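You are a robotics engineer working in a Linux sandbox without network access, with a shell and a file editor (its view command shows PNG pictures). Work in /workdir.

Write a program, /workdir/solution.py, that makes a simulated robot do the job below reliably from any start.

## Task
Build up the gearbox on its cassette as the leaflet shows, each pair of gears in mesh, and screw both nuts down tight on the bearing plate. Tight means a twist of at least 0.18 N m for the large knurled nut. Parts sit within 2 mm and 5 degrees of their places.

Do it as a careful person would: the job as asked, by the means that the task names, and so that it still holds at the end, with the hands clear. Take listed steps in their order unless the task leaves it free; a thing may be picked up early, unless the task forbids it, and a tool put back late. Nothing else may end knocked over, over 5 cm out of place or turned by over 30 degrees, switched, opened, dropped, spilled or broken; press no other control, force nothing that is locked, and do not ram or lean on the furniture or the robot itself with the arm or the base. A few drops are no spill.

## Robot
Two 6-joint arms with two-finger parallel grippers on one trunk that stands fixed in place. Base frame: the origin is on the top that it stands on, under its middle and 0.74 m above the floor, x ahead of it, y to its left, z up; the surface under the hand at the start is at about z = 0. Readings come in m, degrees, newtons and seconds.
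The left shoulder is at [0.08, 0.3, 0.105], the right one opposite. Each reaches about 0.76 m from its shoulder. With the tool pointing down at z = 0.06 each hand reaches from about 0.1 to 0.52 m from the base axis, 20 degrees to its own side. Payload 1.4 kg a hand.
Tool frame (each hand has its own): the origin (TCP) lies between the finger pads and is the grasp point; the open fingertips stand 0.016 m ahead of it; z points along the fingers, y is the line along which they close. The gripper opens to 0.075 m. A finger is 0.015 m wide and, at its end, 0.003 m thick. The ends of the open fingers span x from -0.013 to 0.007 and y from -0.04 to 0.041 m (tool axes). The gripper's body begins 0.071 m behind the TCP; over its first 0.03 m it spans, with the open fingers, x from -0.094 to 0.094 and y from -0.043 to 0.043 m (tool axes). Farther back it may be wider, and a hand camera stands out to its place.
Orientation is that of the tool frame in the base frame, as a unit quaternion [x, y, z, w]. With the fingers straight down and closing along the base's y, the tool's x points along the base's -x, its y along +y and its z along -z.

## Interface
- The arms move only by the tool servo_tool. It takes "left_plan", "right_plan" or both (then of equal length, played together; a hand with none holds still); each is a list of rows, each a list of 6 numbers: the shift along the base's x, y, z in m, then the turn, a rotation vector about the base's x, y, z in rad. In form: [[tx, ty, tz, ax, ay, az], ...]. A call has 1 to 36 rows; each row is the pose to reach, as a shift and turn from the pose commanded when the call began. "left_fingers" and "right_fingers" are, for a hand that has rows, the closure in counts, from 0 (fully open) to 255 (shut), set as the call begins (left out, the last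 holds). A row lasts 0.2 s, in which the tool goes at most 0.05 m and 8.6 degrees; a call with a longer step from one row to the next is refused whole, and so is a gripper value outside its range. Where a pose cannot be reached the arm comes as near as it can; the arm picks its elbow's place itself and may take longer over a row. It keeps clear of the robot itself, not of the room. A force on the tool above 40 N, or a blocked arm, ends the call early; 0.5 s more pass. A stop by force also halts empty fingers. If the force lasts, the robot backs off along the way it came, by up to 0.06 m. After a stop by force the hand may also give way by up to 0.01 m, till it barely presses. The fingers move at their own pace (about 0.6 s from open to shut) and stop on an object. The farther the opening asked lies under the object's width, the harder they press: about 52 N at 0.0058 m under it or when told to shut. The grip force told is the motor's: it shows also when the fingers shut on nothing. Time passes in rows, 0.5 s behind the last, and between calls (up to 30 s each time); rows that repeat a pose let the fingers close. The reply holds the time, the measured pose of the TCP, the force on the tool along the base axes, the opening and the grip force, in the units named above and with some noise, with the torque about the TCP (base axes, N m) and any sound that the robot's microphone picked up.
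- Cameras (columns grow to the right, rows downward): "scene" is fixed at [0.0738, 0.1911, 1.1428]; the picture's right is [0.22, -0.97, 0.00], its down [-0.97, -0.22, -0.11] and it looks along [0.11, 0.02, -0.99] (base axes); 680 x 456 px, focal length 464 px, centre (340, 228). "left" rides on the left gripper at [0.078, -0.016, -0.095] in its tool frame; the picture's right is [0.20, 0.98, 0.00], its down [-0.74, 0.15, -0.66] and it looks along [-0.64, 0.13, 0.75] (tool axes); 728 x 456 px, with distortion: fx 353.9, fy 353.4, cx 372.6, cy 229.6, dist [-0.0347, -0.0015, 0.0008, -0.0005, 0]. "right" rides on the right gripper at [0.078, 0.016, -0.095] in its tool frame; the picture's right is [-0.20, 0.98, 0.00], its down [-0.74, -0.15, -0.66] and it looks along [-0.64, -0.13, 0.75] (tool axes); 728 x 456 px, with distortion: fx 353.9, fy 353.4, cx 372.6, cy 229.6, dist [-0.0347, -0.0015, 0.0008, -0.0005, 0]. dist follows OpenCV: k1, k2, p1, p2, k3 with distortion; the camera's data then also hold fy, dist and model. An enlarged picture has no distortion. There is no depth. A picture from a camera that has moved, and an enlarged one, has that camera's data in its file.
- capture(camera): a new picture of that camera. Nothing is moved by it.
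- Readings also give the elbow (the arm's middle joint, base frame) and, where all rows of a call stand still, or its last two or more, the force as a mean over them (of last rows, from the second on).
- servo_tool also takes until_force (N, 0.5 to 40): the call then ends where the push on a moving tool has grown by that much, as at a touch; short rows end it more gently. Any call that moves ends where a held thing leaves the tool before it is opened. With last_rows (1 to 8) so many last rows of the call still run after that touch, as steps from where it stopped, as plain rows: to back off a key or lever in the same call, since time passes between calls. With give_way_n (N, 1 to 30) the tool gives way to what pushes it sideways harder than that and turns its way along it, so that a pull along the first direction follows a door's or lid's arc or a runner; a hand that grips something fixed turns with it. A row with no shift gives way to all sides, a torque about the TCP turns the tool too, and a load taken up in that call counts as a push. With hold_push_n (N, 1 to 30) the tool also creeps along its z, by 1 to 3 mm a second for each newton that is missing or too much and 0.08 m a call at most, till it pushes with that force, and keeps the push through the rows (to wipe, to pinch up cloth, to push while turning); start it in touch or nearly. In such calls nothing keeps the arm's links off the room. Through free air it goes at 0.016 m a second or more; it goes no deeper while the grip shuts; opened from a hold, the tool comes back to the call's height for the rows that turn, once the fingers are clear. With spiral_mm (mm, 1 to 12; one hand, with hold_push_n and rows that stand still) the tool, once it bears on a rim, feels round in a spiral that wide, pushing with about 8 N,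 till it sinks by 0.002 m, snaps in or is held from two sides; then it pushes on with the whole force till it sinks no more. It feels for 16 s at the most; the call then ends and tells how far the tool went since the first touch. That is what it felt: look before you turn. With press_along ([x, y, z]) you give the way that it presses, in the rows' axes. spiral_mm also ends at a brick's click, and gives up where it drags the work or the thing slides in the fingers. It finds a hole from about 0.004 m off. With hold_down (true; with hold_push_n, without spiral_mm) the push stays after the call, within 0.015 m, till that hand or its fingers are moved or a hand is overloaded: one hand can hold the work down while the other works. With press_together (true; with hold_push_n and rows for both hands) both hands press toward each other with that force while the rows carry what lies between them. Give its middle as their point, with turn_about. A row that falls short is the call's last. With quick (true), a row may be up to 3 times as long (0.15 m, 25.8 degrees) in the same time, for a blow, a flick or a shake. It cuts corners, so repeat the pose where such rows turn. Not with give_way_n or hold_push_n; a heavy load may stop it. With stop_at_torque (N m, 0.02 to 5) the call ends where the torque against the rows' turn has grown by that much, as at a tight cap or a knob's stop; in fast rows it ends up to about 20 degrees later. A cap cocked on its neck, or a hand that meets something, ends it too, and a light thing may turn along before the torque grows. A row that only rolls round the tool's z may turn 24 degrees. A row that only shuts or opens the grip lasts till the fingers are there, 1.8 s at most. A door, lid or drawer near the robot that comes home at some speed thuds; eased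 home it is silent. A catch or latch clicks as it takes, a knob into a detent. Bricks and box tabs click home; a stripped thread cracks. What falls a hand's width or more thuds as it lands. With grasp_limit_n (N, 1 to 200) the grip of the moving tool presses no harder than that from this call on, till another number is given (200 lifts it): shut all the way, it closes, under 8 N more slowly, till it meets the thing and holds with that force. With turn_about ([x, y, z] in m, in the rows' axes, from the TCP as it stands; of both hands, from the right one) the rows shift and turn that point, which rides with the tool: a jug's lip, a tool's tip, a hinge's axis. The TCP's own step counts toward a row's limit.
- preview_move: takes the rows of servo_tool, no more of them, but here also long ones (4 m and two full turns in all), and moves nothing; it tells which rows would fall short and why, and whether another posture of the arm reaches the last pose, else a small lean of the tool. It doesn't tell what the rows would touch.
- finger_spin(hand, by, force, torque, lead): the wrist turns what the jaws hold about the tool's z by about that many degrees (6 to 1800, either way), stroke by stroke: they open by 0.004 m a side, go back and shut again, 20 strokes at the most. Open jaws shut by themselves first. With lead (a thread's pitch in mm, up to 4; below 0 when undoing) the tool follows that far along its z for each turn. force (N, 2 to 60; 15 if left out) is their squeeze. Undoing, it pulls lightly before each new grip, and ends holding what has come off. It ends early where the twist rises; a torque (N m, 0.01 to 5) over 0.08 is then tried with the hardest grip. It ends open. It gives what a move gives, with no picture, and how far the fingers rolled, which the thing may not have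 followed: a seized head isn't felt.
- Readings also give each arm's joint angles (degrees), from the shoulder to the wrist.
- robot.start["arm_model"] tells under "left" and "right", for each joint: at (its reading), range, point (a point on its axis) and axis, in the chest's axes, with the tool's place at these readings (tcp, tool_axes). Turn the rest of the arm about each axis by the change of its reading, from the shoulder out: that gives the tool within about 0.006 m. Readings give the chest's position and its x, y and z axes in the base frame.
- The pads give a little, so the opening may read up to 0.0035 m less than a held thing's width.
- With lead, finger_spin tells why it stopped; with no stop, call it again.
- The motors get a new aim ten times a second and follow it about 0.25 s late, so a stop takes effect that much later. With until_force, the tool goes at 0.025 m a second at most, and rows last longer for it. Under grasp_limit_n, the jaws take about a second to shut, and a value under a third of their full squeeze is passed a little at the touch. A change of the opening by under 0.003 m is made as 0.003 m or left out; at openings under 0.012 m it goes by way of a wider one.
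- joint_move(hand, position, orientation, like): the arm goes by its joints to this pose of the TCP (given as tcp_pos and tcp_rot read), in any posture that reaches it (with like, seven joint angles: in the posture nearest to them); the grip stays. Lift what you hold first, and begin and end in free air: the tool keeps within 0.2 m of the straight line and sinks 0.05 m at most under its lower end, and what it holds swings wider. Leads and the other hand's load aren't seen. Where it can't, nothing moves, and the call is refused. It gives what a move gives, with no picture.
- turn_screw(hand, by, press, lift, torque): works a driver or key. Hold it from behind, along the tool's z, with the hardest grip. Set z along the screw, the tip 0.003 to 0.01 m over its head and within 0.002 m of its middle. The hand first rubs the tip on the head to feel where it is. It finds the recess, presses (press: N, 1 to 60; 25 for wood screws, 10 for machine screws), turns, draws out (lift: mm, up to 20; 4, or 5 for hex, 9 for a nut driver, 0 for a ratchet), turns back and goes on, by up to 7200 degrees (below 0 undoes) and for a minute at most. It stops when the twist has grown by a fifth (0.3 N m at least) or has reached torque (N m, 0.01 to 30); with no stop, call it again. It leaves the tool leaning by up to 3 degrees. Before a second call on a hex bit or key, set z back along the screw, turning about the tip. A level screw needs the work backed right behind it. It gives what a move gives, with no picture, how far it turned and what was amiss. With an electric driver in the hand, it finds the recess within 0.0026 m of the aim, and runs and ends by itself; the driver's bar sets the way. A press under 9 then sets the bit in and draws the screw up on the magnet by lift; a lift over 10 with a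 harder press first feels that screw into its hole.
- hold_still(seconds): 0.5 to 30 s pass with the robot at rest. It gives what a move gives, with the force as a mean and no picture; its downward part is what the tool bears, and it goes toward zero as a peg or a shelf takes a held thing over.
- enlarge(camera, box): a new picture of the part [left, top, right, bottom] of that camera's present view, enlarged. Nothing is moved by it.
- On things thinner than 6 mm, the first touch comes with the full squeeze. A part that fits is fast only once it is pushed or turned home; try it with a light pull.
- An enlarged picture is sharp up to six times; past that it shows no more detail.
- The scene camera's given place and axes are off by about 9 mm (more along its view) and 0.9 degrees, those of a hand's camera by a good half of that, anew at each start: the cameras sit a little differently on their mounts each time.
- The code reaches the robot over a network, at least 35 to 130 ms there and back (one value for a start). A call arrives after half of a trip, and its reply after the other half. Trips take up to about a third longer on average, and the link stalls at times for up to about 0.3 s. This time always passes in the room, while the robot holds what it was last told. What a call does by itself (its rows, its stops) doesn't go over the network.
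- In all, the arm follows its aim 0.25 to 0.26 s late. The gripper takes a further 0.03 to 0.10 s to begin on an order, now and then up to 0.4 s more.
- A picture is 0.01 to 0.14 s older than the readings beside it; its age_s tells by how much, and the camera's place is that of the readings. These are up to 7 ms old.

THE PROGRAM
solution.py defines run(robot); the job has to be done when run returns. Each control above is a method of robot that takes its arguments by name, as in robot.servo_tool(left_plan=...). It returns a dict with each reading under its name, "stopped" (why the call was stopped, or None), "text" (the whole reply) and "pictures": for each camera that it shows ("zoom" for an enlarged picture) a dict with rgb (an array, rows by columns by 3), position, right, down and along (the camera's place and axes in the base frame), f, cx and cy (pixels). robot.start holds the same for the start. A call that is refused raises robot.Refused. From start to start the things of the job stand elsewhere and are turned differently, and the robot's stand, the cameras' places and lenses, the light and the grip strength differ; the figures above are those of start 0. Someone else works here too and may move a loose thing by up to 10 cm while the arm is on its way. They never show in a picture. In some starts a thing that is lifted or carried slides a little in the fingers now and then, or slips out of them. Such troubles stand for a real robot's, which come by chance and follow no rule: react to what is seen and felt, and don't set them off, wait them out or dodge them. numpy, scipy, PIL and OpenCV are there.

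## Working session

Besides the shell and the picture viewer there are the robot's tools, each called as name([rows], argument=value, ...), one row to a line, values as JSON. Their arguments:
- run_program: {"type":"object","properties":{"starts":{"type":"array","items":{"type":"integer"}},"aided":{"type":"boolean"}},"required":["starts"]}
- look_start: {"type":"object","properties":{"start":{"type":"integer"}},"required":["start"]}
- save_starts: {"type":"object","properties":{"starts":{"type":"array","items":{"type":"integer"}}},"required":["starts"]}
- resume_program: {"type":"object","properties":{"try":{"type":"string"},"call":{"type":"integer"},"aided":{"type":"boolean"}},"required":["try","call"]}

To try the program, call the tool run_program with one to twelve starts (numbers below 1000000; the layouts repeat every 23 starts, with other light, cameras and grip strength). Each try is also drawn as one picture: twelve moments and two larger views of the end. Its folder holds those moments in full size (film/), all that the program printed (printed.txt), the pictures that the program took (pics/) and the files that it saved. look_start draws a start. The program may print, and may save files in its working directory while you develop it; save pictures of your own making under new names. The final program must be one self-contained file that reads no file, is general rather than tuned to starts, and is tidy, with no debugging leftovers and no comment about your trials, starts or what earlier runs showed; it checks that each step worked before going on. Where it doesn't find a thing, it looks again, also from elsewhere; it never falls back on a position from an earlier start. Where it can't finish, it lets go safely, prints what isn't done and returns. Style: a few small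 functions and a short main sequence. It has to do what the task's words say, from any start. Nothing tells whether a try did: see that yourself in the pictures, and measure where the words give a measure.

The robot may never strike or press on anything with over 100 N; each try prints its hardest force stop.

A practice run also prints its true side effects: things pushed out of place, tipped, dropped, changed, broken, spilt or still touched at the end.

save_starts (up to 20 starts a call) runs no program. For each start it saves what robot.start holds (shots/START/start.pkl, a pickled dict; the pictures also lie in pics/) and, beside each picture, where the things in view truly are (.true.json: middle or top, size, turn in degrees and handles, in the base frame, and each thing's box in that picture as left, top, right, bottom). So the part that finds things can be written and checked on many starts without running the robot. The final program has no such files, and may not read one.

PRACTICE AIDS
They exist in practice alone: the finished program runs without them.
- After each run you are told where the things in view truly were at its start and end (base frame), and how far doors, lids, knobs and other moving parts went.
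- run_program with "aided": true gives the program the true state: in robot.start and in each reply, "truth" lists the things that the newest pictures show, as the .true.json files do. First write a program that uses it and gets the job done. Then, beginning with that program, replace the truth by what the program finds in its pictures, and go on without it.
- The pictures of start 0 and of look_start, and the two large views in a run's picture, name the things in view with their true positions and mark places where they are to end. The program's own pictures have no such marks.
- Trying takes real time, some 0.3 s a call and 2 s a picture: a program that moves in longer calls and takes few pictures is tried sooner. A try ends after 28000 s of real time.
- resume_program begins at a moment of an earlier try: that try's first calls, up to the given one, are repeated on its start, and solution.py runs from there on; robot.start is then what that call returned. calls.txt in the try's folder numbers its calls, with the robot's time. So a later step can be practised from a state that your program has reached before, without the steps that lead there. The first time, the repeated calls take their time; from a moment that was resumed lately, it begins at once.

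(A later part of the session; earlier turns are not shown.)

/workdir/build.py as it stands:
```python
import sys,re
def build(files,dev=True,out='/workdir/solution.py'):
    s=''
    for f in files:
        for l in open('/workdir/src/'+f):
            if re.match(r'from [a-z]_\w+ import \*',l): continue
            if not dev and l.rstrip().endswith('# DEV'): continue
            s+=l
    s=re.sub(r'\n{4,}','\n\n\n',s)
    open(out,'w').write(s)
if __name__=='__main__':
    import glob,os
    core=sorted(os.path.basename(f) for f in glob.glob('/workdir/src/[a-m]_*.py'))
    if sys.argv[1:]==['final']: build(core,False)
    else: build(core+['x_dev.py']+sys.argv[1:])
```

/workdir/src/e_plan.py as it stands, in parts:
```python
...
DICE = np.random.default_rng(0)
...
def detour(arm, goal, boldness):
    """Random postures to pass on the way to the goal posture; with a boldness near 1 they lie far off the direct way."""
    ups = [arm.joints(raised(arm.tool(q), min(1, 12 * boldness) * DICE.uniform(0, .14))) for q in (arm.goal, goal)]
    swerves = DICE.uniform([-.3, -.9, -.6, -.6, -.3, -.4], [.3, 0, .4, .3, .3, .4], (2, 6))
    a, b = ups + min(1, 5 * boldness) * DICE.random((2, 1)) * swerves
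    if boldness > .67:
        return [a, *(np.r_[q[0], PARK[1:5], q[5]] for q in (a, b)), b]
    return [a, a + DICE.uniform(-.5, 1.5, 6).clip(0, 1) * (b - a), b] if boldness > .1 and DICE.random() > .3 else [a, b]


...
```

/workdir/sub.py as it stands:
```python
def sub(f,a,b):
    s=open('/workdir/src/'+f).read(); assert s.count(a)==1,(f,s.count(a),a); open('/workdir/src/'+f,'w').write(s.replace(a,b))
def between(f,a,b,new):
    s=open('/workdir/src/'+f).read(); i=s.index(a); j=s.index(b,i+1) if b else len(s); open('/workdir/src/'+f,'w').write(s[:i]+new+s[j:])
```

```bash
cd /workdir && python3 - <<'E'
from sub import *
sub('e_plan.py','''    return [a, a + DICE.uniform(-.5, 1.5, 6).clip(0, 1) * (b - a), b] if boldness > .1 and DICE.random() > .3 else [a, b]
''','''    staggered = a + DICE.uniform(-.5, 1.5, 6).clip(0, 1) * (b - a)  # some joints go ahead of the others
    return [a, staggered, b] if boldness > .1 and DICE.random() > .3 else [a, b]
''')
E
(cd dev && python3 k2.py 0 | tail -3); python3 build.py final && python3 dev/lint.py; wc -l solution.py; sed -n 1,135p solution.py
```

```text
nut 94 696 5.5
nut: the wrist feels a twist of 0.40 N m
nut 94 919 6.5
unused local line_up {'score'}
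unused top set()
unused attrs set() {'__init__'}
lines 1520 longest 124 longest fn [(23, 'fit'), (25, 'play'), (29, 'choose'), (38, 'route')]
[]
1520 solution.py
"""Builds up the gearbox on its cassette, and screws both nuts down tight.

The nearer arm is calibrated on the cassette with its own camera, and the parts are found by fitting
their edges to its pictures. Each part is then taken, measured in the fingers, put on in the order
of the leaflet, and looked at in its place. The main sequence is run(), at the end.
"""
from itertools import takewhile

import cv2
import numpy as np
from numpy.linalg import inv, norm
from scipy.optimize import least_squares
from scipy.spatial.transform import Rotation

MM, DEG = 1e-3, np.pi / 180


# ---------------------------------------------------------------- poses

def rot(v):
    return cv2.Rodrigues(np.array(v, float))[0]


def rotvec(R):
    return Rotation.from_matrix(R).as_rotvec()


def pose(R=np.eye(3), p=(0, 0, 0)):
    T = np.eye(4)
    T[:3, :3], T[:3, 3] = R, p
    return T


def flat(x, y, z=0, yaw=0):
    return pose(rot([0, 0, yaw]), (x, y, z))


def apply(T, P):
    return P @ T[:3, :3].T + T[:3, 3]


def delta(A, B):
    """Shift and turn that lead from pose B to pose A."""
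    return np.r_[A[:3, 3] - B[:3, 3], rotvec(A[:3, :3] @ B[:3, :3].T)]


def nudge(T, d):
    return pose(rot(d[3:]) @ T[:3, :3], T[:3, 3] + d[:3])


def raised(T, h):
    return flat(0, 0, h) @ T


def yaw_of(T):
    return np.arctan2(T[1, 0], T[0, 0])


def tilt_of(T):
    return np.arccos(np.clip(T[2, 2], -1, 1))


def upright(T):
    return tilt_of(T) < 25 * DEG


def line(A, B, step=.02, turn=.1):
    d = delta(B, A)
    n = int(np.ceil(max(norm(d[:3]) / step, norm(d[3:]) / turn, 1)))
    return [nudge(A, d * i / n) for i in range(1, n + 1)]


# ---------------------------------------------------------------- kinematics
# Joints: base yaw, shoulder, elbow, wrist pitch, wrist tilt, roll.

UPPER, FORE, WRIST, CRANK = .264, .2522, .074, 13.75 * DEG
TCP = np.array([.044, 0, .1663])
LOW = np.array([-140, -88, 28, -88, -88, -118]) * DEG
HIGH = np.array([140, 118, 175, 88, 88, 118]) * DEG


def forward(side, q):
    elbow, pitch = q[1] + q[2] - CRANK, q[1] + q[2] + q[3]
    r = .02 + UPPER * np.sin(q[1]) + FORE * np.sin(elbow) + WRIST * np.sin(pitch)
    z = .105 + UPPER * np.cos(q[1]) + FORE * np.cos(elbow) + WRIST * np.cos(pitch)
    R = rot([0, 0, q[0]]) @ rot([0, pitch, 0]) @ rot([q[4], 0, 0]) @ rot([0, 0, q[5]])
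    return pose(R, R @ TCP + [.06 + r * np.cos(q[0]), .3 * side + r * np.sin(q[0]), z])


def inverse(side, T):
    """Joint angles for a tool pose; out of reach they break the elbow's limit."""
    w = T[:3, 3] - T[:3, :3] @ TCP - [.06, .3 * side, .105]
    yaw = np.arctan2(w[1], w[0])
    M = rot([0, 0, -yaw]) @ T[:3, :3]
    pitch = np.arctan2(M[0, 2], M[2, 2]) % (2 * np.pi)
    r, z = np.hypot(w[0], w[1]) - .02 - WRIST * np.sin(pitch), w[2] - WRIST * np.cos(pitch)
    bend = np.arccos(np.clip((r * r + z * z - UPPER ** 2 - FORE ** 2) / (2 * UPPER * FORE), -1, 1))
    shoulder = np.arctan2(r, z) - np.arctan2(FORE * np.sin(bend), UPPER + FORE * np.cos(bend))
    return np.array([yaw, shoulder, bend + CRANK, pitch - shoulder - bend - CRANK,
                     -np.arcsin(M[1, 2]), np.arctan2(M[1, 0], M[1, 1])])


def slack(q):
    """The angle that is left to the nearest joint limit."""
    return min((q - LOW).min(), (HIGH - q).min())


def weight_torques(q):
    """Rough torque of the arm's own weight on each joint, N m."""
    pitch = q[1] + q[2] + q[3]
    hand = .05 * np.cos(q[4]) * np.sin(pitch) + WRIST * np.sin(pitch)
    fore = 13 * hand + 22 * FORE * np.sin(q[1] + q[2] - CRANK)
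    return np.array([0, fore + 34 * UPPER * np.sin(q[1]), fore, 13 * hand, .65 * np.cos(pitch) * -np.sin(q[4]), 0])


# ---------------------------------------------------------------- shapes

def outline(x0, x1, y0, y1, z):
    return [(x0, y0, z), (x1, y0, z), (x1, y1, z), (x0, y1, z), (x0, y0, z)]


def circle(x, y, r, z, count):
    a = np.arange(count) * 2 * np.pi / count
    return np.c_[x + r * np.cos(a), y + r * np.sin(a), z + 0 * a]


class Shape:
    """A thing's solid, its visible edges and its colours, given in mm.

    rods: upright cylinders (x, y, r, z0, z1); cores: the same, without a sharp outline;
    boxes: (x0, x1, y0, y1, z0, z1); rings: level circles (x, y, r, z); paths: polylines;
    marks: circles, each with its colour; tilts: the angles at which it can lie when it has tumbled;
    slender: from the side it is known by its outline more than by its rings.
    """
```

run_program(starts=[300,302,303,306,307,309,312,313,317,320,321,338])

```text
start 300: the program ran to its end; ended at 1432 s after 795 calls; force stops 0; side effects: none; picture: runs/053_start300/film.png
truly, at the start (base frame, m): ball bearing middle [0.206, 0.491, 0.005], turned 54.0 degrees; ball bearing middle [0.448, 0.165, 0.005], turned 146.0 degrees; input shaft middle [0.187, 0.169, 0.054], turned 173.0 degrees; output shaft middle [0.47, 0.235, 0.059], turned -64.0 degrees; white banded output gear middle [0.388, -0.021, 0.01], turned 2.0 degrees; yellow banded output gear middle [0.167, -0.05, 0.01], turned -19.0 degrees; yellow banded input gear middle [0.464, 0.419, 0.01], turned 86.0 degrees; red banded output gear middle [0.274, -0.05, 0.01], turned 77.0 degrees; red banded input gear middle [0.21, 0.328, 0.01], turned 90.0 degrees; blue banded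 output gear middle [0.473, 0.093, 0.01], turned 132.0 degrees; blue banded input gear middle [0.314, 0.371, 0.01], turned -155.0 degrees; bearing plate middle [0.473, -0.041, 0.006], turned -93.0 degrees; large knurled nut middle [0.246, 0.183, 0.008], turned 148.0 degrees; large knurled nut middle [0.376, 0.244, 0.008], turned -26.0 degrees; shaft block middle [0.458, 0.259, 0.012], turned -64.0 degrees; gearbox leaflet middle [0.629, 0.215, 0.133], turned -92.0 degrees
truly, at the end (base frame, m): ball bearing middle [0.312, 0.181, 0.023], turned 114.0 degrees; output shaft middle [0.312, 0.135, 0.063], turned -83.0 degrees; white banded output gear middle [0.312, 0.135, 0.04], turned -29.0 degrees; yellow banded output gear middle [0.312, 0.135, 0.059], turned 40.0 degrees; yellow banded input gear middle [0.312, 0.181, 0.059], turned -19.0 degrees; red banded output gear middle [0.312, 0.135, 0.078], turned 97.0 degrees; blue banded output gear middle [0.312, 0.135, 0.097], turned 112.0 degrees; blue banded input gear middle [0.312, 0.181, 0.097], turned 151.0 degrees; bearing plate middle [0.312, 0.154, 0.113], turned -90.0 degrees; large knurled nut middle [0.312, 0.084, 0.126], turned -110.0 degrees
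nut: the wrist feels a twist of 0.43 N m
nut: the wrist feels a twist of 0.46 N m
All parts are in their places, and both nuts are tight.

start 302: the program ran to its end; ended at 1736 s after 1242 calls; force stops 0; side effects: none; picture: runs/053_start302/film.png
truly, at the start (base frame, m): ball bearing middle [0.185, 0.378, 0.005], turned 142.0 degrees; ball bearing middle [0.472, 0.438, 0.005], turned -14.0 degrees; input shaft middle [0.272, 0.169, 0.062], turned -64.0 degrees; output shaft middle [0.366, 0.311, 0.059], turned -115.0 degrees; white banded output gear middle [0.343, -0.032, 0.01], turned -120.0 degrees; yellow banded output gear middle [0.169, -0.057, 0.01], turned -53.0 degrees; yellow banded input gear middle [0.416, 0.093, 0.01], turned -124.0 degrees; red banded output gear middle [0.393, -0.211, 0.01], turned -113.0 degrees; red banded input gear middle [0.284, 0.312, 0.01], turned -75.0 degrees; blue banded input gear middle [0.334, 0.499, 0.01], turned -97.0 degrees; bearing plate middle [0.54, -0.148, 0.006], turned -172.0 degrees; large knurled nut middle [0.397, 0.484, 0.008], turned -161.0 degrees; large knurled nut middle [0.457, 0.021, 0.008], turned 143.0 degrees; shaft block middle [0.378, 0.336, 0.012], turned -115.0 degrees; gearbox leaflet middle [0.614, 0.232, 0.133], turned -90.0 degrees; blue relay middle [0.294, 0.608, 0.022], turned -90.0 degrees
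truly, at the end (base frame, m): ball bearing middle [0.312, 0.181, 0.023], turned 30.0 degrees; input shaft middle [0.312, 0.181, 0.063], turned -70.0 degrees; output shaft middle [0.312, 0.135, 0.063], turned -147.0 degrees; white banded output gear middle [0.312, 0.135, 0.04], turned -142.0 degrees; yellow banded output gear middle [0.312, 0.135, 0.059], turned 38.0 degrees; yellow banded input gear middle [0.312, 0.181, 0.059], turned -140.0 degrees; red banded output gear middle [0.312, 0.135, 0.078], turned -63.0 degrees; red banded input gear middle [0.312, 0.181, 0.078], turned -122.0 degrees; blue banded output gear middle [0.312, 0.135, 0.097], turned -145.0 degrees; blue banded input gear middle [0.312, 0.181, 0.097], turned -152.0 degrees; bearing plate middle [0.312, 0.154, 0.113], turned -90.0 degrees; large knurled nut middle [0.312, 0.084, 0.126], turned 59.0 degrees; large knurled nut middle [0.312, 0.224, 0.126], turned -66.0 degrees
yellow output gear: the left arm was stopped on its way (stopped in row 16 (left hand): the held thing left the tool; the commanded pose is now the measured one); trying again
nut: the left arm was stopped on its way (stopped in row 7 (left hand): the held thing left the tool; the commanded pose is now the measured one); trying again
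nut: the wrist feels a twist of 0.45 N m
nut: the wrist feels a twist of 0.38 N m
All parts are in their places, and both nuts are tight.

start 303: the program did not end by itself; ended at 134 s after 55 calls; force stops 0; side effects: none; picture: runs/053_start303/film.png
truly, at the start (base frame, m): ball bearing middle [0.358, 0.217, 0.005], turned -7.0 degrees; ball bearing middle [0.414, 0.233, 0.005], turned -93.0 degrees; input shaft middle [0.233, 0.351, 0.012], turned -91.0 degrees; output shaft middle [0.337, 0.28, 0.059], turned -90.0 degrees; white banded output gear middle [0.414, -0.022, 0.01], turned -77.0 degrees; yellow banded output gear middle [0.125, -0.181, 0.01], turned 135.0 degrees; yellow banded input gear middle [0.109, 0.176, 0.01], turned 94.0 degrees; red banded output gear middle [0.34, -0.222, 0.01], turned 9.0 degrees; red banded input gear middle [0.223, 0.457, 0.01], turned 66.0 degrees; blue banded output gear middle [0.395, -0.129, 0.01], turned 140.0 degrees; blue banded input gear middle [0.12, 0.021, 0.01], turned -51.0 degrees; bearing plate middle [0.227, -0.23, 0.006], turned -95.0 degrees; large knurled nut middle [0.445, 0.141, 0.008], turned 56.0 degrees; large knurled nut middle [0.416, 0.31, 0.008], turned -167.0 degrees; shaft block middle [0.337, 0.307, 0.012], turned -90.0 degrees; gearbox leaflet middle [0.581, 0.108, 0.133], turned -90.0 degrees
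truly, at the end (base frame, m): ball bearing middle [0.358, 0.217, 0.005], turned -7.0 degrees; ball bearing middle [0.414, 0.233, 0.005], turned -93.0 degrees; input shaft middle [0.233, 0.351, 0.012], turned -91.0 degrees; output shaft middle [0.337, 0.28, 0.059], turned -90.0 degrees; white banded output gear middle [0.414, -0.022, 0.01], turned -77.0 degrees; yellow banded output gear middle [0.125, -0.181, 0.01], turned 135.0 degrees; yellow banded input gear middle [0.109, 0.176, 0.01], turned 94.0 degrees; red banded output gear middle [0.34, -0.222, 0.01], turned 9.0 degrees; red banded input gear middle [0.223, 0.457, 0.01], turned 66.0 degrees; blue banded output gear middle [0.395, -0.129, 0.01], turned 140.0 degrees; blue banded input gear middle [0.12, 0.021, 0.01], turned -51.0 degrees; bearing plate middle [0.227, -0.23, 0.006], turned -95.0 degrees; large knurled nut middle [0.445, 0.141, 0.008], turned 56.0 degrees; large knurled nut middle [0.416, 0.31, 0.008], turned -167.0 degrees; shaft block middle [0.337, 0.307, 0.012], turned -90.0 degrees; gearbox leaflet middle [0.581, 0.108, 0.133], turned -90.0 degrees

start 306: the program ran to its end; ended at 1532 s after 1020 calls; force stops 0; side effects: none; picture: runs/053_start306/film.png
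truly, at the start (base frame, m): ball bearing middle [0.213, 0.077, 0.005], turned -178.0 degrees; ball bearing middle [0.187, 0.273, 0.005], turned -10.0 degrees; input shaft middle [0.269, 0.276, 0.054], turned -60.0 degrees; output shaft middle [0.419, 0.247, 0.059], turned -123.0 degrees; white banded output gear middle [0.193, 0.166, 0.01], turned 27.0 degrees; yellow banded output gear middle [0.335, -0.134, 0.01], turned -174.0 degrees; yellow banded input gear middle [0.406, 0.164, 0.01], turned 168.0 degrees; red banded output gear middle [0.421, -0.025, 0.01], turned -127.0 degrees; red banded input gear middle [0.456, 0.461, 0.01], turned 146.0 degrees; blue banded output gear middle [0.321, -0.266, 0.01], turned 167.0 degrees; blue banded input gear middle [0.254, 0.491, 0.01], turned 2.0 degrees; bearing plate middle [0.214, -0.015, 0.006], turned 171.0 degrees; large knurled nut middle [0.436, 0.091, 0.008], turned -129.0 degrees; large knurled nut middle [0.469, -0.136, 0.008], turned 156.0 degrees; shaft block middle [0.434, 0.27, 0.012], turned -123.0 degrees; gearbox leaflet middle [0.631, 0.108, 0.133], turned -90.0 degrees
truly, at the end (base frame, m): ball bearing middle [0.312, 0.131, 0.023], turned -155.0 degrees; input shaft middle [0.312, 0.131, 0.063], turned -90.0 degrees; output shaft middle [0.312, 0.085, 0.063], turned -148.0 degrees; white banded output gear middle [0.312, 0.084, 0.04], turned -25.0 degrees; yellow banded output gear middle [0.312, 0.085, 0.059], turned -108.0 degrees; yellow banded input gear middle [0.312, 0.131, 0.059], turned 133.0 degrees; red banded output gear middle [0.312, 0.084, 0.078], turned -130.0 degrees; red banded input gear middle [0.312, 0.131, 0.078], turned 79.0 degrees; blue banded output gear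 middle [0.312, 0.085, 0.097], turned -170.0 degrees; blue banded input gear middle [0.312, 0.131, 0.097], turned -56.0 degrees; bearing plate middle [0.312, 0.104, 0.113], turned -90.0 degrees; large knurled nut middle [0.312, 0.174, 0.126], turned -157.0 degrees; large knurled nut middle [0.312, 0.034, 0.126], turned 101.0 degrees
yellow output gear: the left arm was stopped on its way (stopped in row 5 (left hand): the held thing left the tool; the commanded pose is now the measured one); trying again
red output gear: the part is not where it was; trying again
nut: the wrist feels a twist of 0.47 N m
nut: the part is not where it was; trying again
nut: the wrist feels a twist of 0.40 N m
All parts are in their places, and both nuts are tight.

start 307: the program ran to its end; ended at 1148 s after 661 calls; force stops 0; side effects: none; picture: runs/053_start307/film.png
truly, at the start (base frame, m): ball bearing middle [0.195, 0.2, 0.005], turned 139.0 degrees; ball bearing middle [0.384, 0.527, 0.005], turned 33.0 degrees; input shaft middle [0.332, 0.409, 0.054], turned 55.0 degrees; output shaft middle [0.466, 0.304, 0.059], turned -102.0 degrees; white banded output gear middle [0.245, -0.082, 0.01], turned 10.0 degrees; yellow banded output gear middle [0.431, 0.104, 0.01], turned 175.0 degrees; yellow banded input gear middle [0.356, 0.321, 0.01], turned 16.0 degrees; red banded output gear middle [0.34, -0.168, 0.01], turned -128.0 degrees; red banded input gear middle [0.3, 0.468, 0.01], turned 180.0 degrees; blue banded output gear middle [0.261, 0.326, 0.01], turned 45.0 degrees; blue banded input gear middle [0.502, 0.438, 0.01], turned -5.0 degrees; bearing plate middle [0.385, -0.031, 0.006], turned -156.0 degrees; large knurled nut middle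 [0.495, 0.223, 0.008], turned 107.0 degrees; large knurled nut middle [0.448, 0.18, 0.008], turned -165.0 degrees; black relay middle [0.234, 0.608, 0.022], turned -90.0 degrees; black relay middle [0.234, 0.668, 0.022], turned -90.0 degrees
truly, at the end (base frame, m): ball bearing middle [0.312, 0.181, 0.023], turned 113.0 degrees; input shaft middle [0.312, 0.181, 0.063], turned 16.0 degrees; output shaft middle [0.312, 0.135, 0.063], turned -135.0 degrees; white banded output gear middle [0.312, 0.134, 0.04], turned -2.0 degrees; yellow banded output gear middle [0.312, 0.134, 0.059], turned -159.0 degrees; yellow banded input gear middle [0.312, 0.181, 0.059], turned -55.0 degrees; red banded output gear middle [0.312, 0.134, 0.078], turned -48.0 degrees; red banded input gear middle [0.312, 0.181, 0.078], turned 100.0 degrees; blue banded output gear middle [0.312, 0.134, 0.097], turned 8.0 degrees; blue banded input gear middle [0.312, 0.181, 0.097], turned -53.0 degrees; bearing plate middle [0.311, 0.154, 0.113], turned -90.0 degrees; large knurled nut middle [0.312, 0.224, 0.126], turned 21.0 degrees; large knurled nut middle [0.312, 0.084, 0.126], turned 143.0 degrees
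red output gear: the part is not where it was; trying again
nut: the wrist feels a twist of 0.37 N m
nut: the wrist feels a twist of 0.42 N m
All parts are in their places, and both nuts are tight.

start 309: the program ran to its end; ended at 1211 s after 692 calls; force stops 0; side effects: none; picture: runs/053_start309/film.png
truly, at the start (base frame, m): ball bearing middle [0.237, 0.318, 0.005], turned -14.0 degrees; ball bearing middle [0.428, 0.493, 0.005], turned 95.0 degrees; input shaft middle [0.416, 0.259, 0.054], turned 50.0 degrees; output shaft middle [0.437, 0.325, 0.059], turned -93.0 degrees; white banded output gear middle [0.17, 0.201, 0.01], turned 124.0 degrees; yellow banded output gear middle [0.316, -0.046, 0.01], turned -6.0 degrees; yellow banded input gear middle [0.394, 0.135, 0.01], turned 174.0 degrees; red banded output gear middle [0.381, -0.193, 0.01], turned -8.0 degrees; red banded input gear middle [0.207, 0.419, 0.01], turned -29.0 degrees; blue banded output gear middle [0.103, 0.088, 0.01], turned -50.0 degrees; blue banded input gear middle [0.312, 0.453, 0.01], turned 25.0 degrees; bearing plate middle [0.47, 0.0, 0.006], turned -76.0 degrees; large knurled nut middle [0.362, 0.334, 0.008], turned -41.0 degrees; large knurled nut middle [0.474, 0.128, 0.008], turned -15.0 degrees; black relay middle [0.234, 0.668, 0.022], turned -90.0 degrees; black relay middle [0.234, 0.608, 0.022], turned -90.0 degrees
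truly, at the end (base frame, m): output shaft middle [0.312, 0.135, 0.063], turned -150.0 degrees; white banded output gear middle [0.312, 0.135, 0.04], turned 50.0 degrees; yellow banded output gear middle [0.312, 0.135, 0.059], turned -7.0 degrees; red banded output gear middle [0.312, 0.135, 0.078], turned 41.0 degrees; red banded input gear middle [0.312, 0.181, 0.078], turned -126.0 degrees; blue banded output gear middle [0.312, 0.135, 0.097], turned 6.0 degrees; blue banded input gear middle [0.312, 0.181, 0.097], turned -36.0 degrees; bearing plate middle [0.312, 0.154, 0.113], turned -90.0 degrees; large knurled nut middle [0.312, 0.224, 0.126], turned -145.0 degrees; large knurled nut middle [0.312, 0.084, 0.126], turned -88.0 degrees
output shaft: the part is not where it was; trying again
nut: the wrist feels a twist of 0.06 N m
nut: the wrist feels a twist of 0.46 N m
nut: the wrist feels a twist of 0.04 N m
nut: the wrist feels a twist of 0.59 N m
All parts are in their places, and both nuts are tight.

start 312: the program ran to its end; ended at 1189 s after 736 calls; force stops 0; side effects: none; picture: runs/053_start312/film.png
truly, at the start (base frame, m): ball bearing middle [0.12, -0.091, 0.005], turned 42.0 degrees; ball bearing middle [0.369, -0.394, 0.005], turned 79.0 degrees; input shaft middle [0.222, -0.259, 0.054], turned 104.0 degrees; output shaft middle [0.415, -0.249, 0.059], turned -98.0 degrees; white banded output gear middle [0.119, -0.517, 0.01], turned 12.0 degrees; yellow banded output gear middle [0.158, -0.728, 0.01], turned 72.0 degrees; yellow banded input gear middle [0.205, -0.012, 0.01], turned -160.0 degrees; red banded output gear middle [0.151, -0.384, 0.01], turned -61.0 degrees; red banded input gear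 middle [0.368, -0.031, 0.01], turned -52.0 degrees; blue banded output gear middle [0.144, -0.199, 0.01], turned -167.0 degrees; blue banded input gear middle [0.223, -0.168, 0.01], turned -16.0 degrees; large knurled nut middle [0.394, -0.308, 0.008], turned -73.0 degrees; large knurled nut middle [0.387, -0.453, 0.008], turned -47.0 degrees; shaft block middle [0.418, -0.222, 0.012], turned -98.0 degrees; fuse panel leaflet middle [0.541, 0.288, 0.133], turned -90.0 degrees; gearbox leaflet middle [0.578, -0.375, 0.133], turned -88.0 degrees
truly, at the end (base frame, m): ball bearing middle [0.262, -0.369, 0.023], turned 49.0 degrees; input shaft middle [0.262, -0.369, 0.063], turned 74.0 degrees; output shaft middle [0.262, -0.415, 0.063], turned -135.0 degrees; white banded output gear middle [0.262, -0.415, 0.04], turned 31.0 degrees; yellow banded output gear middle [0.262, -0.415, 0.059], turned 143.0 degrees; yellow banded input gear middle [0.262, -0.369, 0.059], turned 65.0 degrees; red banded output gear middle [0.262, -0.415, 0.078], turned 12.0 degrees; red banded input gear middle [0.262, -0.369, 0.078], turned -143.0 degrees; blue banded output gear middle [0.262, -0.415, 0.097], turned 165.0 degrees; blue banded input gear middle [0.262, -0.369, 0.097], turned -77.0 degrees; bearing plate middle [0.262, -0.396, 0.113], turned -90.0 degrees; large knurled nut middle [0.262, -0.466, 0.126], turned -170.0 degrees; large knurled nut middle [0.262, -0.326, 0.126], turned -96.0 degrees
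white output gear: the part is not where it was; trying again
nut: the wrist feels a twist of 0.06 N m
nut: the wrist feels a twist of 0.38 N m
nut: the wrist feels a twist of 0.43 N m
All parts are in their places, and both nuts are tight.

start 313: the program ran to its end; ended at 1146 s after 706 calls; force stops 0; side effects: none; picture: runs/053_start313/film.png
truly, at the start (base frame, m): ball bearing middle [0.192, 0.193, 0.005], turned -36.0 degrees; ball bearing middle [0.47, 0.322, 0.005], turned 173.0 degrees; input shaft middle [0.459, 0.438, 0.054], turned -143.0 degrees; output shaft middle [0.4, 0.319, 0.059], turned -86.0 degrees; white banded output gear middle [0.156, 0.108, 0.01], turned 84.0 degrees; yellow banded output gear middle [0.33, -0.195, 0.01], turned -16.0 degrees; yellow banded input gear middle [0.467, 0.181, 0.01], turned 119.0 degrees; red banded output gear middle [0.167, -0.025, 0.01], turned 44.0 degrees; red banded input gear middle [0.324, 0.502, 0.01], turned 105.0 degrees; blue banded output gear middle [0.262, -0.003, 0.01], turned -25.0 degrees; blue banded input gear middle [0.287, 0.414, 0.01], turned 59.0 degrees; bearing plate middle [0.23, -0.195, 0.006], turned -91.0 degrees; large knurled nut middle [0.362, -0.02, 0.008], turned -26.0 degrees; large knurled nut middle [0.486, 0.011, 0.008], turned -46.0 degrees; shaft block middle [0.398, 0.346, 0.012], turned -86.0 degrees; gearbox leaflet middle [0.631, 0.143, 0.133], turned -90.0 degrees
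truly, at the end (base frame, m): ball bearing middle [0.312, 0.181, 0.023], turned 108.0 degrees; input shaft middle [0.312, 0.181, 0.063], turned -179.0 degrees; output shaft middle [0.312, 0.135, 0.063], turned -119.0 degrees; white banded output gear middle [0.312, 0.135, 0.04], turned 64.0 degrees; yellow banded output gear middle [0.312, 0.135, 0.059], turned 46.0 degrees; yellow banded input gear middle [0.312, 0.181, 0.059], turned 59.0 degrees; red banded output gear middle [0.312, 0.135, 0.078], turned 85.0 degrees; red banded input gear middle [0.312, 0.181, 0.078], turned 29.0 degrees; blue banded output gear middle [0.312, 0.135, 0.097], turned 11.0 degrees; blue banded input gear middle [0.312, 0.181, 0.097], turned 4.0 degrees; bearing plate middle [0.312, 0.154, 0.113], turned -90.0 degrees; large knurled nut middle [0.312, 0.224, 0.126], turned -55.0 degrees; large knurled nut middle [0.312, 0.084, 0.126], turned -86.0 degrees
nut: the wrist feels a twist of 0.07 N m
nut: the wrist feels a twist of 0.44 N m
nut: the left arm was stopped on its way (stopped in row 9 (left hand): the held thing left the tool; the commanded pose is now the measured one); trying again
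nut: the wrist feels a twist of 0.49 N m
All parts are in their places, and both nuts are tight.

start 317: the program ran to its end; ended at 1179 s after 679 calls; force stops 0; side effects: none; picture: runs/053_start317/film.png
truly, at the start (base frame, m): ball bearing middle [0.419, -0.262, 0.005], turned -48.0 degrees; ball bearing middle [0.311, -0.097, 0.005], turned 45.0 degrees; input shaft middle [0.49, -0.282, 0.054], turned -169.0 degrees; output shaft middle [0.463, -0.095, 0.059], turned -88.0 degrees; white banded output gear middle [0.383, -0.404, 0.01], turned -89.0 degrees; yellow banded output gear middle [0.2, -0.276, 0.01], turned 111.0 degrees; yellow banded input gear middle [0.247, -0.08, 0.01], turned -89.0 degrees; red banded output gear middle [0.146, -0.452, 0.01], turned -36.0 degrees; red banded input gear middle [0.328, 0.116, 0.01], turned 8.0 degrees; blue banded output gear middle [0.174, -0.542, 0.01], turned 149.0 degrees; blue banded input gear middle [0.14, -0.082, 0.01], turned -101.0 degrees; bearing plate middle [0.355, -0.545, 0.006], turned 60.0 degrees; large knurled nut middle [0.126, -0.208, 0.008], turned -28.0 degrees; large knurled nut middle [0.42, -0.186, 0.008], turned 46.0 degrees; ignition module middle [0.377, 0.248, 0.031], turned -90.0 degrees; ignition holder middle [0.377, 0.248, 0.007], turned -90.0 degrees
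truly, at the end (base frame, m): ball bearing middle [0.312, -0.219, 0.023], turned -129.0 degrees; input shaft middle [0.312, -0.219, 0.063], turned -157.0 degrees; output shaft middle [0.312, -0.265, 0.063], turned -104.0 degrees; white banded output gear middle [0.312, -0.265, 0.04], turned 11.0 degrees; yellow banded output gear middle [0.312, -0.265, 0.059], turned 155.0 degrees; yellow banded input gear middle [0.312, -0.219, 0.059], turned -151.0 degrees; red banded output gear middle [0.312, -0.265, 0.078], turned 54.0 degrees; red banded input gear middle [0.313, -0.219, 0.078], turned -6.0 degrees; blue banded output gear middle [0.312, -0.265, 0.097], turned -143.0 degrees; blue banded input gear middle [0.312, -0.219, 0.097], turned -140.0 degrees; bearing plate middle [0.312, -0.246, 0.113], turned -90.0 degrees; large knurled nut middle [0.312, -0.176, 0.126], turned -59.0 degrees; large knurled nut middle [0.312, -0.316, 0.126], turned 21.0 degrees
yellow input gear: the right arm was stopped on its way (stopped in row 8 (right hand): the held thing left the tool; the commanded pose is now the measured one); trying again
nut: the wrist feels a twist of 0.47 N m
nut: the wrist feels a twist of 0.36 N m
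All parts are in their places, and both nuts are tight.

start 320: the program ran to its end; ended at 1414 s after 695 calls; force stops 0; side effects: none; picture: runs/053_start320/film.png
truly, at the start (base frame, m): ball bearing middle [0.428, -0.232, 0.005], turned -87.0 degrees; ball bearing middle [0.417, -0.139, 0.005], turned -19.0 degrees; input shaft middle [0.35, 0.088, 0.054], turned -149.0 degrees; output shaft middle [0.467, -0.045, 0.059], turned -84.0 degrees; white banded output gear middle [0.434, -0.599, 0.01], turned 10.0 degrees; yellow banded output gear middle [0.19, -0.401, 0.01], turned 122.0 degrees; yellow banded input gear middle [0.134, -0.108, 0.01], turned -73.0 degrees; red banded output gear middle [0.441, -0.505, 0.01], turned -22.0 degrees; red banded input gear middle [0.167, -0.218, 0.01], turned 96.0 degrees; blue banded output gear middle [0.218, -0.621, 0.01], turned -161.0 degrees; blue banded input gear middle [0.194, -0.306, 0.01], turned 41.0 degrees; bearing plate middle [0.374, -0.403, 0.006], turned 15.0 degrees; large knurled nut middle [0.235, -0.03, 0.008], turned 134.0 degrees; large knurled nut middle [0.357, -0.087, 0.008], turned -65.0 degrees; ignition module middle [0.377, 0.248, 0.031], turned -90.0 degrees; ignition holder middle [0.377, 0.248, 0.007], turned -90.0 degrees
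truly, at the end (base frame, m): ball bearing middle [0.312, -0.219, 0.023], turned -141.0 degrees; input shaft middle [0.312, -0.219, 0.063], turned 169.0 degrees; output shaft middle [0.312, -0.265, 0.063], turned -103.0 degrees; white banded output gear middle [0.312, -0.265, 0.04], turned 135.0 degrees; yellow banded output gear middle [0.312, -0.265, 0.059], turned -160.0 degrees; yellow banded input gear middle [0.312, -0.219, 0.059], turned -121.0 degrees; red banded output gear middle [0.312, -0.265, 0.078], turned 16.0 degrees; red banded input gear middle [0.312, -0.219, 0.078], turned 142.0 degrees; blue banded output gear middle [0.312, -0.265, 0.097], turned -95.0 degrees; blue banded input gear middle [0.312, -0.219, 0.097], turned 115.0 degrees; bearing plate middle [0.312, -0.246, 0.113], turned -90.0 degrees; large knurled nut middle [0.312, -0.176, 0.126], turned 41.0 degrees; large knurled nut middle [0.312, -0.316, 0.126], turned -170.0 degrees
nut: the wrist feels a twist of 0.30 N m
nut: the wrist feels a twist of 0.38 N m
nut: the wrist feels a twist of 0.38 N m
All parts are in their places, and both nuts are tight.

start 321: the program ran to its end; ended at 1684 s after 868 calls; force stops 1, the hardest at 40 N; side effects: none; picture: runs/053_start321/film.png
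truly, at the start (base frame, m): ball bearing middle [0.256, 0.295, 0.005], turned 170.0 degrees; ball bearing middle [0.466, 0.207, 0.005], turned -147.0 degrees; input shaft middle [0.443, 0.142, 0.054], turned -38.0 degrees; output shaft middle [0.437, 0.316, 0.059], turned -86.0 degrees; white banded output gear middle [0.306, -0.059, 0.01], turned 5.0 degrees; yellow banded output gear middle [0.146, -0.078, 0.01], turned -50.0 degrees; yellow banded input gear middle [0.261, 0.465, 0.01], turned 86.0 degrees; red banded output gear middle [0.151, 0.11, 0.01], turned -174.0 degrees; red banded input gear middle [0.386, 0.239, 0.01], turned 166.0 degrees; blue banded input gear middle [0.176, 0.268, 0.01], turned -16.0 degrees; bearing plate middle [0.396, -0.201, 0.006], turned -96.0 degrees; large knurled nut middle [0.383, -0.08, 0.008], turned 31.0 degrees; shaft block middle [0.436, 0.343, 0.012], turned -86.0 degrees; gearbox leaflet middle [0.616, 0.163, 0.133], turned -88.0 degrees; blue relay middle [0.294, 0.608, 0.022], turned -90.0 degrees; ignition module middle [0.377, 0.648, 0.031], turned -90.0 degrees
truly, at the end (base frame, m): ball bearing middle [0.312, 0.181, 0.023], turned 68.0 degrees; input shaft middle [0.312, 0.181, 0.063], turned -46.0 degrees; output shaft middle [0.312, 0.135, 0.063], turned -116.0 degrees; white banded output gear middle [0.312, 0.135, 0.04], turned -20.0 degrees; yellow banded output gear middle [0.312, 0.135, 0.059], turned 0.0 degrees; yellow banded input gear middle [0.312, 0.181, 0.059], turned -30.0 degrees; red banded output gear middle [0.312, 0.135, 0.078], turned -141.0 degrees; red banded input gear middle [0.312, 0.181, 0.078], turned 125.0 degrees; blue banded output gear middle [0.312, 0.135, 0.097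], turned 34.0 degrees; blue banded input gear middle [0.312, 0.181, 0.097], turned -78.0 degrees; bearing plate middle [0.312, 0.154, 0.113], turned -90.0 degrees; large knurled nut middle [0.312, 0.224, 0.126], turned -23.0 degrees; large knurled nut middle [0.312, 0.084, 0.126], turned 110.0 degrees
bearing: the fingers have missed their grip; trying again
bearing: the part is not in the fingers; trying again
bearing: the part is not where it was; trying again
nut: the wrist feels a twist of 0.41 N m
nut: the wrist feels a twist of 0.40 N m
All parts are in their places, and both nuts are tight.

start 338: the program ran to its end; ended at 1426 s after 852 calls; force stops 0; side effects: none; picture: runs/053_start338/film.png
truly, at the start (base frame, m): ball bearing middle [0.4, 0.086, 0.005], turned -53.0 degrees; input shaft middle [0.009, -0.169, 0.054], turned 59.0 degrees; output shaft middle [0.383, -0.19, 0.059], turned -80.0 degrees; white banded output gear middle [0.161, -0.318, 0.01], turned 99.0 degrees; yellow banded output gear middle [0.195, -0.635, 0.01], turned 162.0 degrees; yellow banded input gear middle [0.335, -0.044, 0.01], turned 175.0 degrees; red banded input gear middle [0.249, -0.121, 0.01], turned 116.0 degrees; blue banded output gear middle [0.298, -0.681, 0.01], turned -47.0 degrees; blue banded input gear middle [0.164, -0.176, 0.01], turned 94.0 degrees; bearing plate middle [0.332, -0.514, 0.006], turned 33.0 degrees; large knurled nut middle [0.379, -0.373, 0.008], turned 54.0 degrees; large knurled nut middle [0.024, -0.418, 0.008], turned -45.0 degrees; ignition module middle [0.327, 0.198, 0.031], turned -90.0 degrees; ignition holder middle [0.327, 0.198, 0.007], turned -90.0 degrees; shaft block middle [0.378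, -0.164, 0.012], turned -80.0 degrees; fuse panel leaflet middle [0.541, 0.388, 0.133], turned -90.0 degrees
truly, at the end (base frame, m): ball bearing middle [0.262, -0.269, 0.023], turned -14.0 degrees; input shaft middle [0.262, -0.269, 0.063], turned -96.0 degrees; output shaft middle [0.262, -0.315, 0.063], turned -95.0 degrees; white banded output gear middle [0.262, -0.315, 0.04], turned -176.0 degrees; yellow banded output gear middle [0.262, -0.315, 0.059], turned 176.0 degrees; yellow banded input gear middle [0.262, -0.269, 0.059], turned 112.0 degrees; red banded output gear middle [0.262, -0.315, 0.078], turned -44.0 degrees; red banded input gear middle [0.262, -0.269, 0.078], turned 60.0 degrees; blue banded output gear middle [0.262, -0.315, 0.097], turned 3.0 degrees; blue banded input gear middle [0.262, -0.269, 0.097], turned 72.0 degrees; bearing plate middle [0.262, -0.296, 0.113], turned -90.0 degrees; large knurled nut middle [0.262, -0.226, 0.126], turned 65.0 degrees; large knurled nut middle [0.262, -0.366, 0.126], turned 30.0 degrees
output shaft: the part has slid in the fingers; trying again
yellow output gear: the part is not where it was; trying again
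red input gear: the right arm was stopped on its way (stopped in row 4 (right hand): the held thing left the tool; the commanded pose is now the measured one); trying again
nut: the wrist feels a twist of 0.40 N m
nut: the wrist feels a twist of 0.47 N m
All parts are in their places, and both nuts are tight.
```

```bash
cd /workdir && cp solution.py old/solution_053.py && cp -r src old/src_053 && ls runs/053_start303 runs/053_start303/pics | head -80 && cat runs/053_start303/printed.txt | tail -20 && tail -20 runs/053_start303/calls.txt
```

```text
runs/053_start303:
calls.txt
film
film.png
pics
printed.txt
solution.py

runs/053_start303/pics:
000_left.json
000_left.png
000_right.json
000_right.png
000_scene.json
000_scene.png
001_zoom.json
001_zoom.png
004_zoom.json
004_zoom.png
010_zoom.json
010_zoom.png
015_zoom.json
015_zoom.png
020_zoom.json
020_zoom.png
021_zoom.json
021_zoom.png
024_zoom.json
024_zoom.png
025_zoom.json
025_zoom.png
029_zoom.json
029_zoom.png
030_zoom.json
030_zoom.png
033_zoom.json
033_zoom.png
034_zoom.json
034_zoom.png
037_zoom.json
037_zoom.png
038_zoom.json
038_zoom.png
042_zoom.json
042_zoom.png
043_zoom.json
043_zoom.png
047_zoom.json
047_zoom.png
048_zoom.json
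048_zoom.png
051_zoom.json
051_zoom.png
052_zoom.json
052_zoom.png
055_zoom.json
055_zoom.png
056_zoom.json
056_zoom.png
058_zoom.json
058_zoom.png
059_zoom.json
059_zoom.png
063_zoom.json
063_zoom.png
064_zoom.json
064_zoom.png
068_zoom.json
068_zoom.png
069_zoom.json
069_zoom.png
070_zoom.json
070_zoom.png
071_zoom.json
071_zoom.png
073_zoom.json
073_zoom.png
36 96.6 s servo_tool
37 96.7 s enlarge
38 96.9 s enlarge
39 101.8 s servo_tool
40 101.9 s enlarge
41 102.1 s enlarge
42 106.2 s servo_tool
43 106.3 s enlarge
44 106.6 s enlarge
45 113.8 s servo_tool
46 116.6 s servo_tool
47 116.9 s enlarge
48 117.1 s enlarge
49 127.3 s servo_tool
50 132.9 s servo_tool
51 133.0 s enlarge
52 133.2 s enlarge
53 133.9 s enlarge
54 134.1 s enlarge
55 134.3 s enlarge
```

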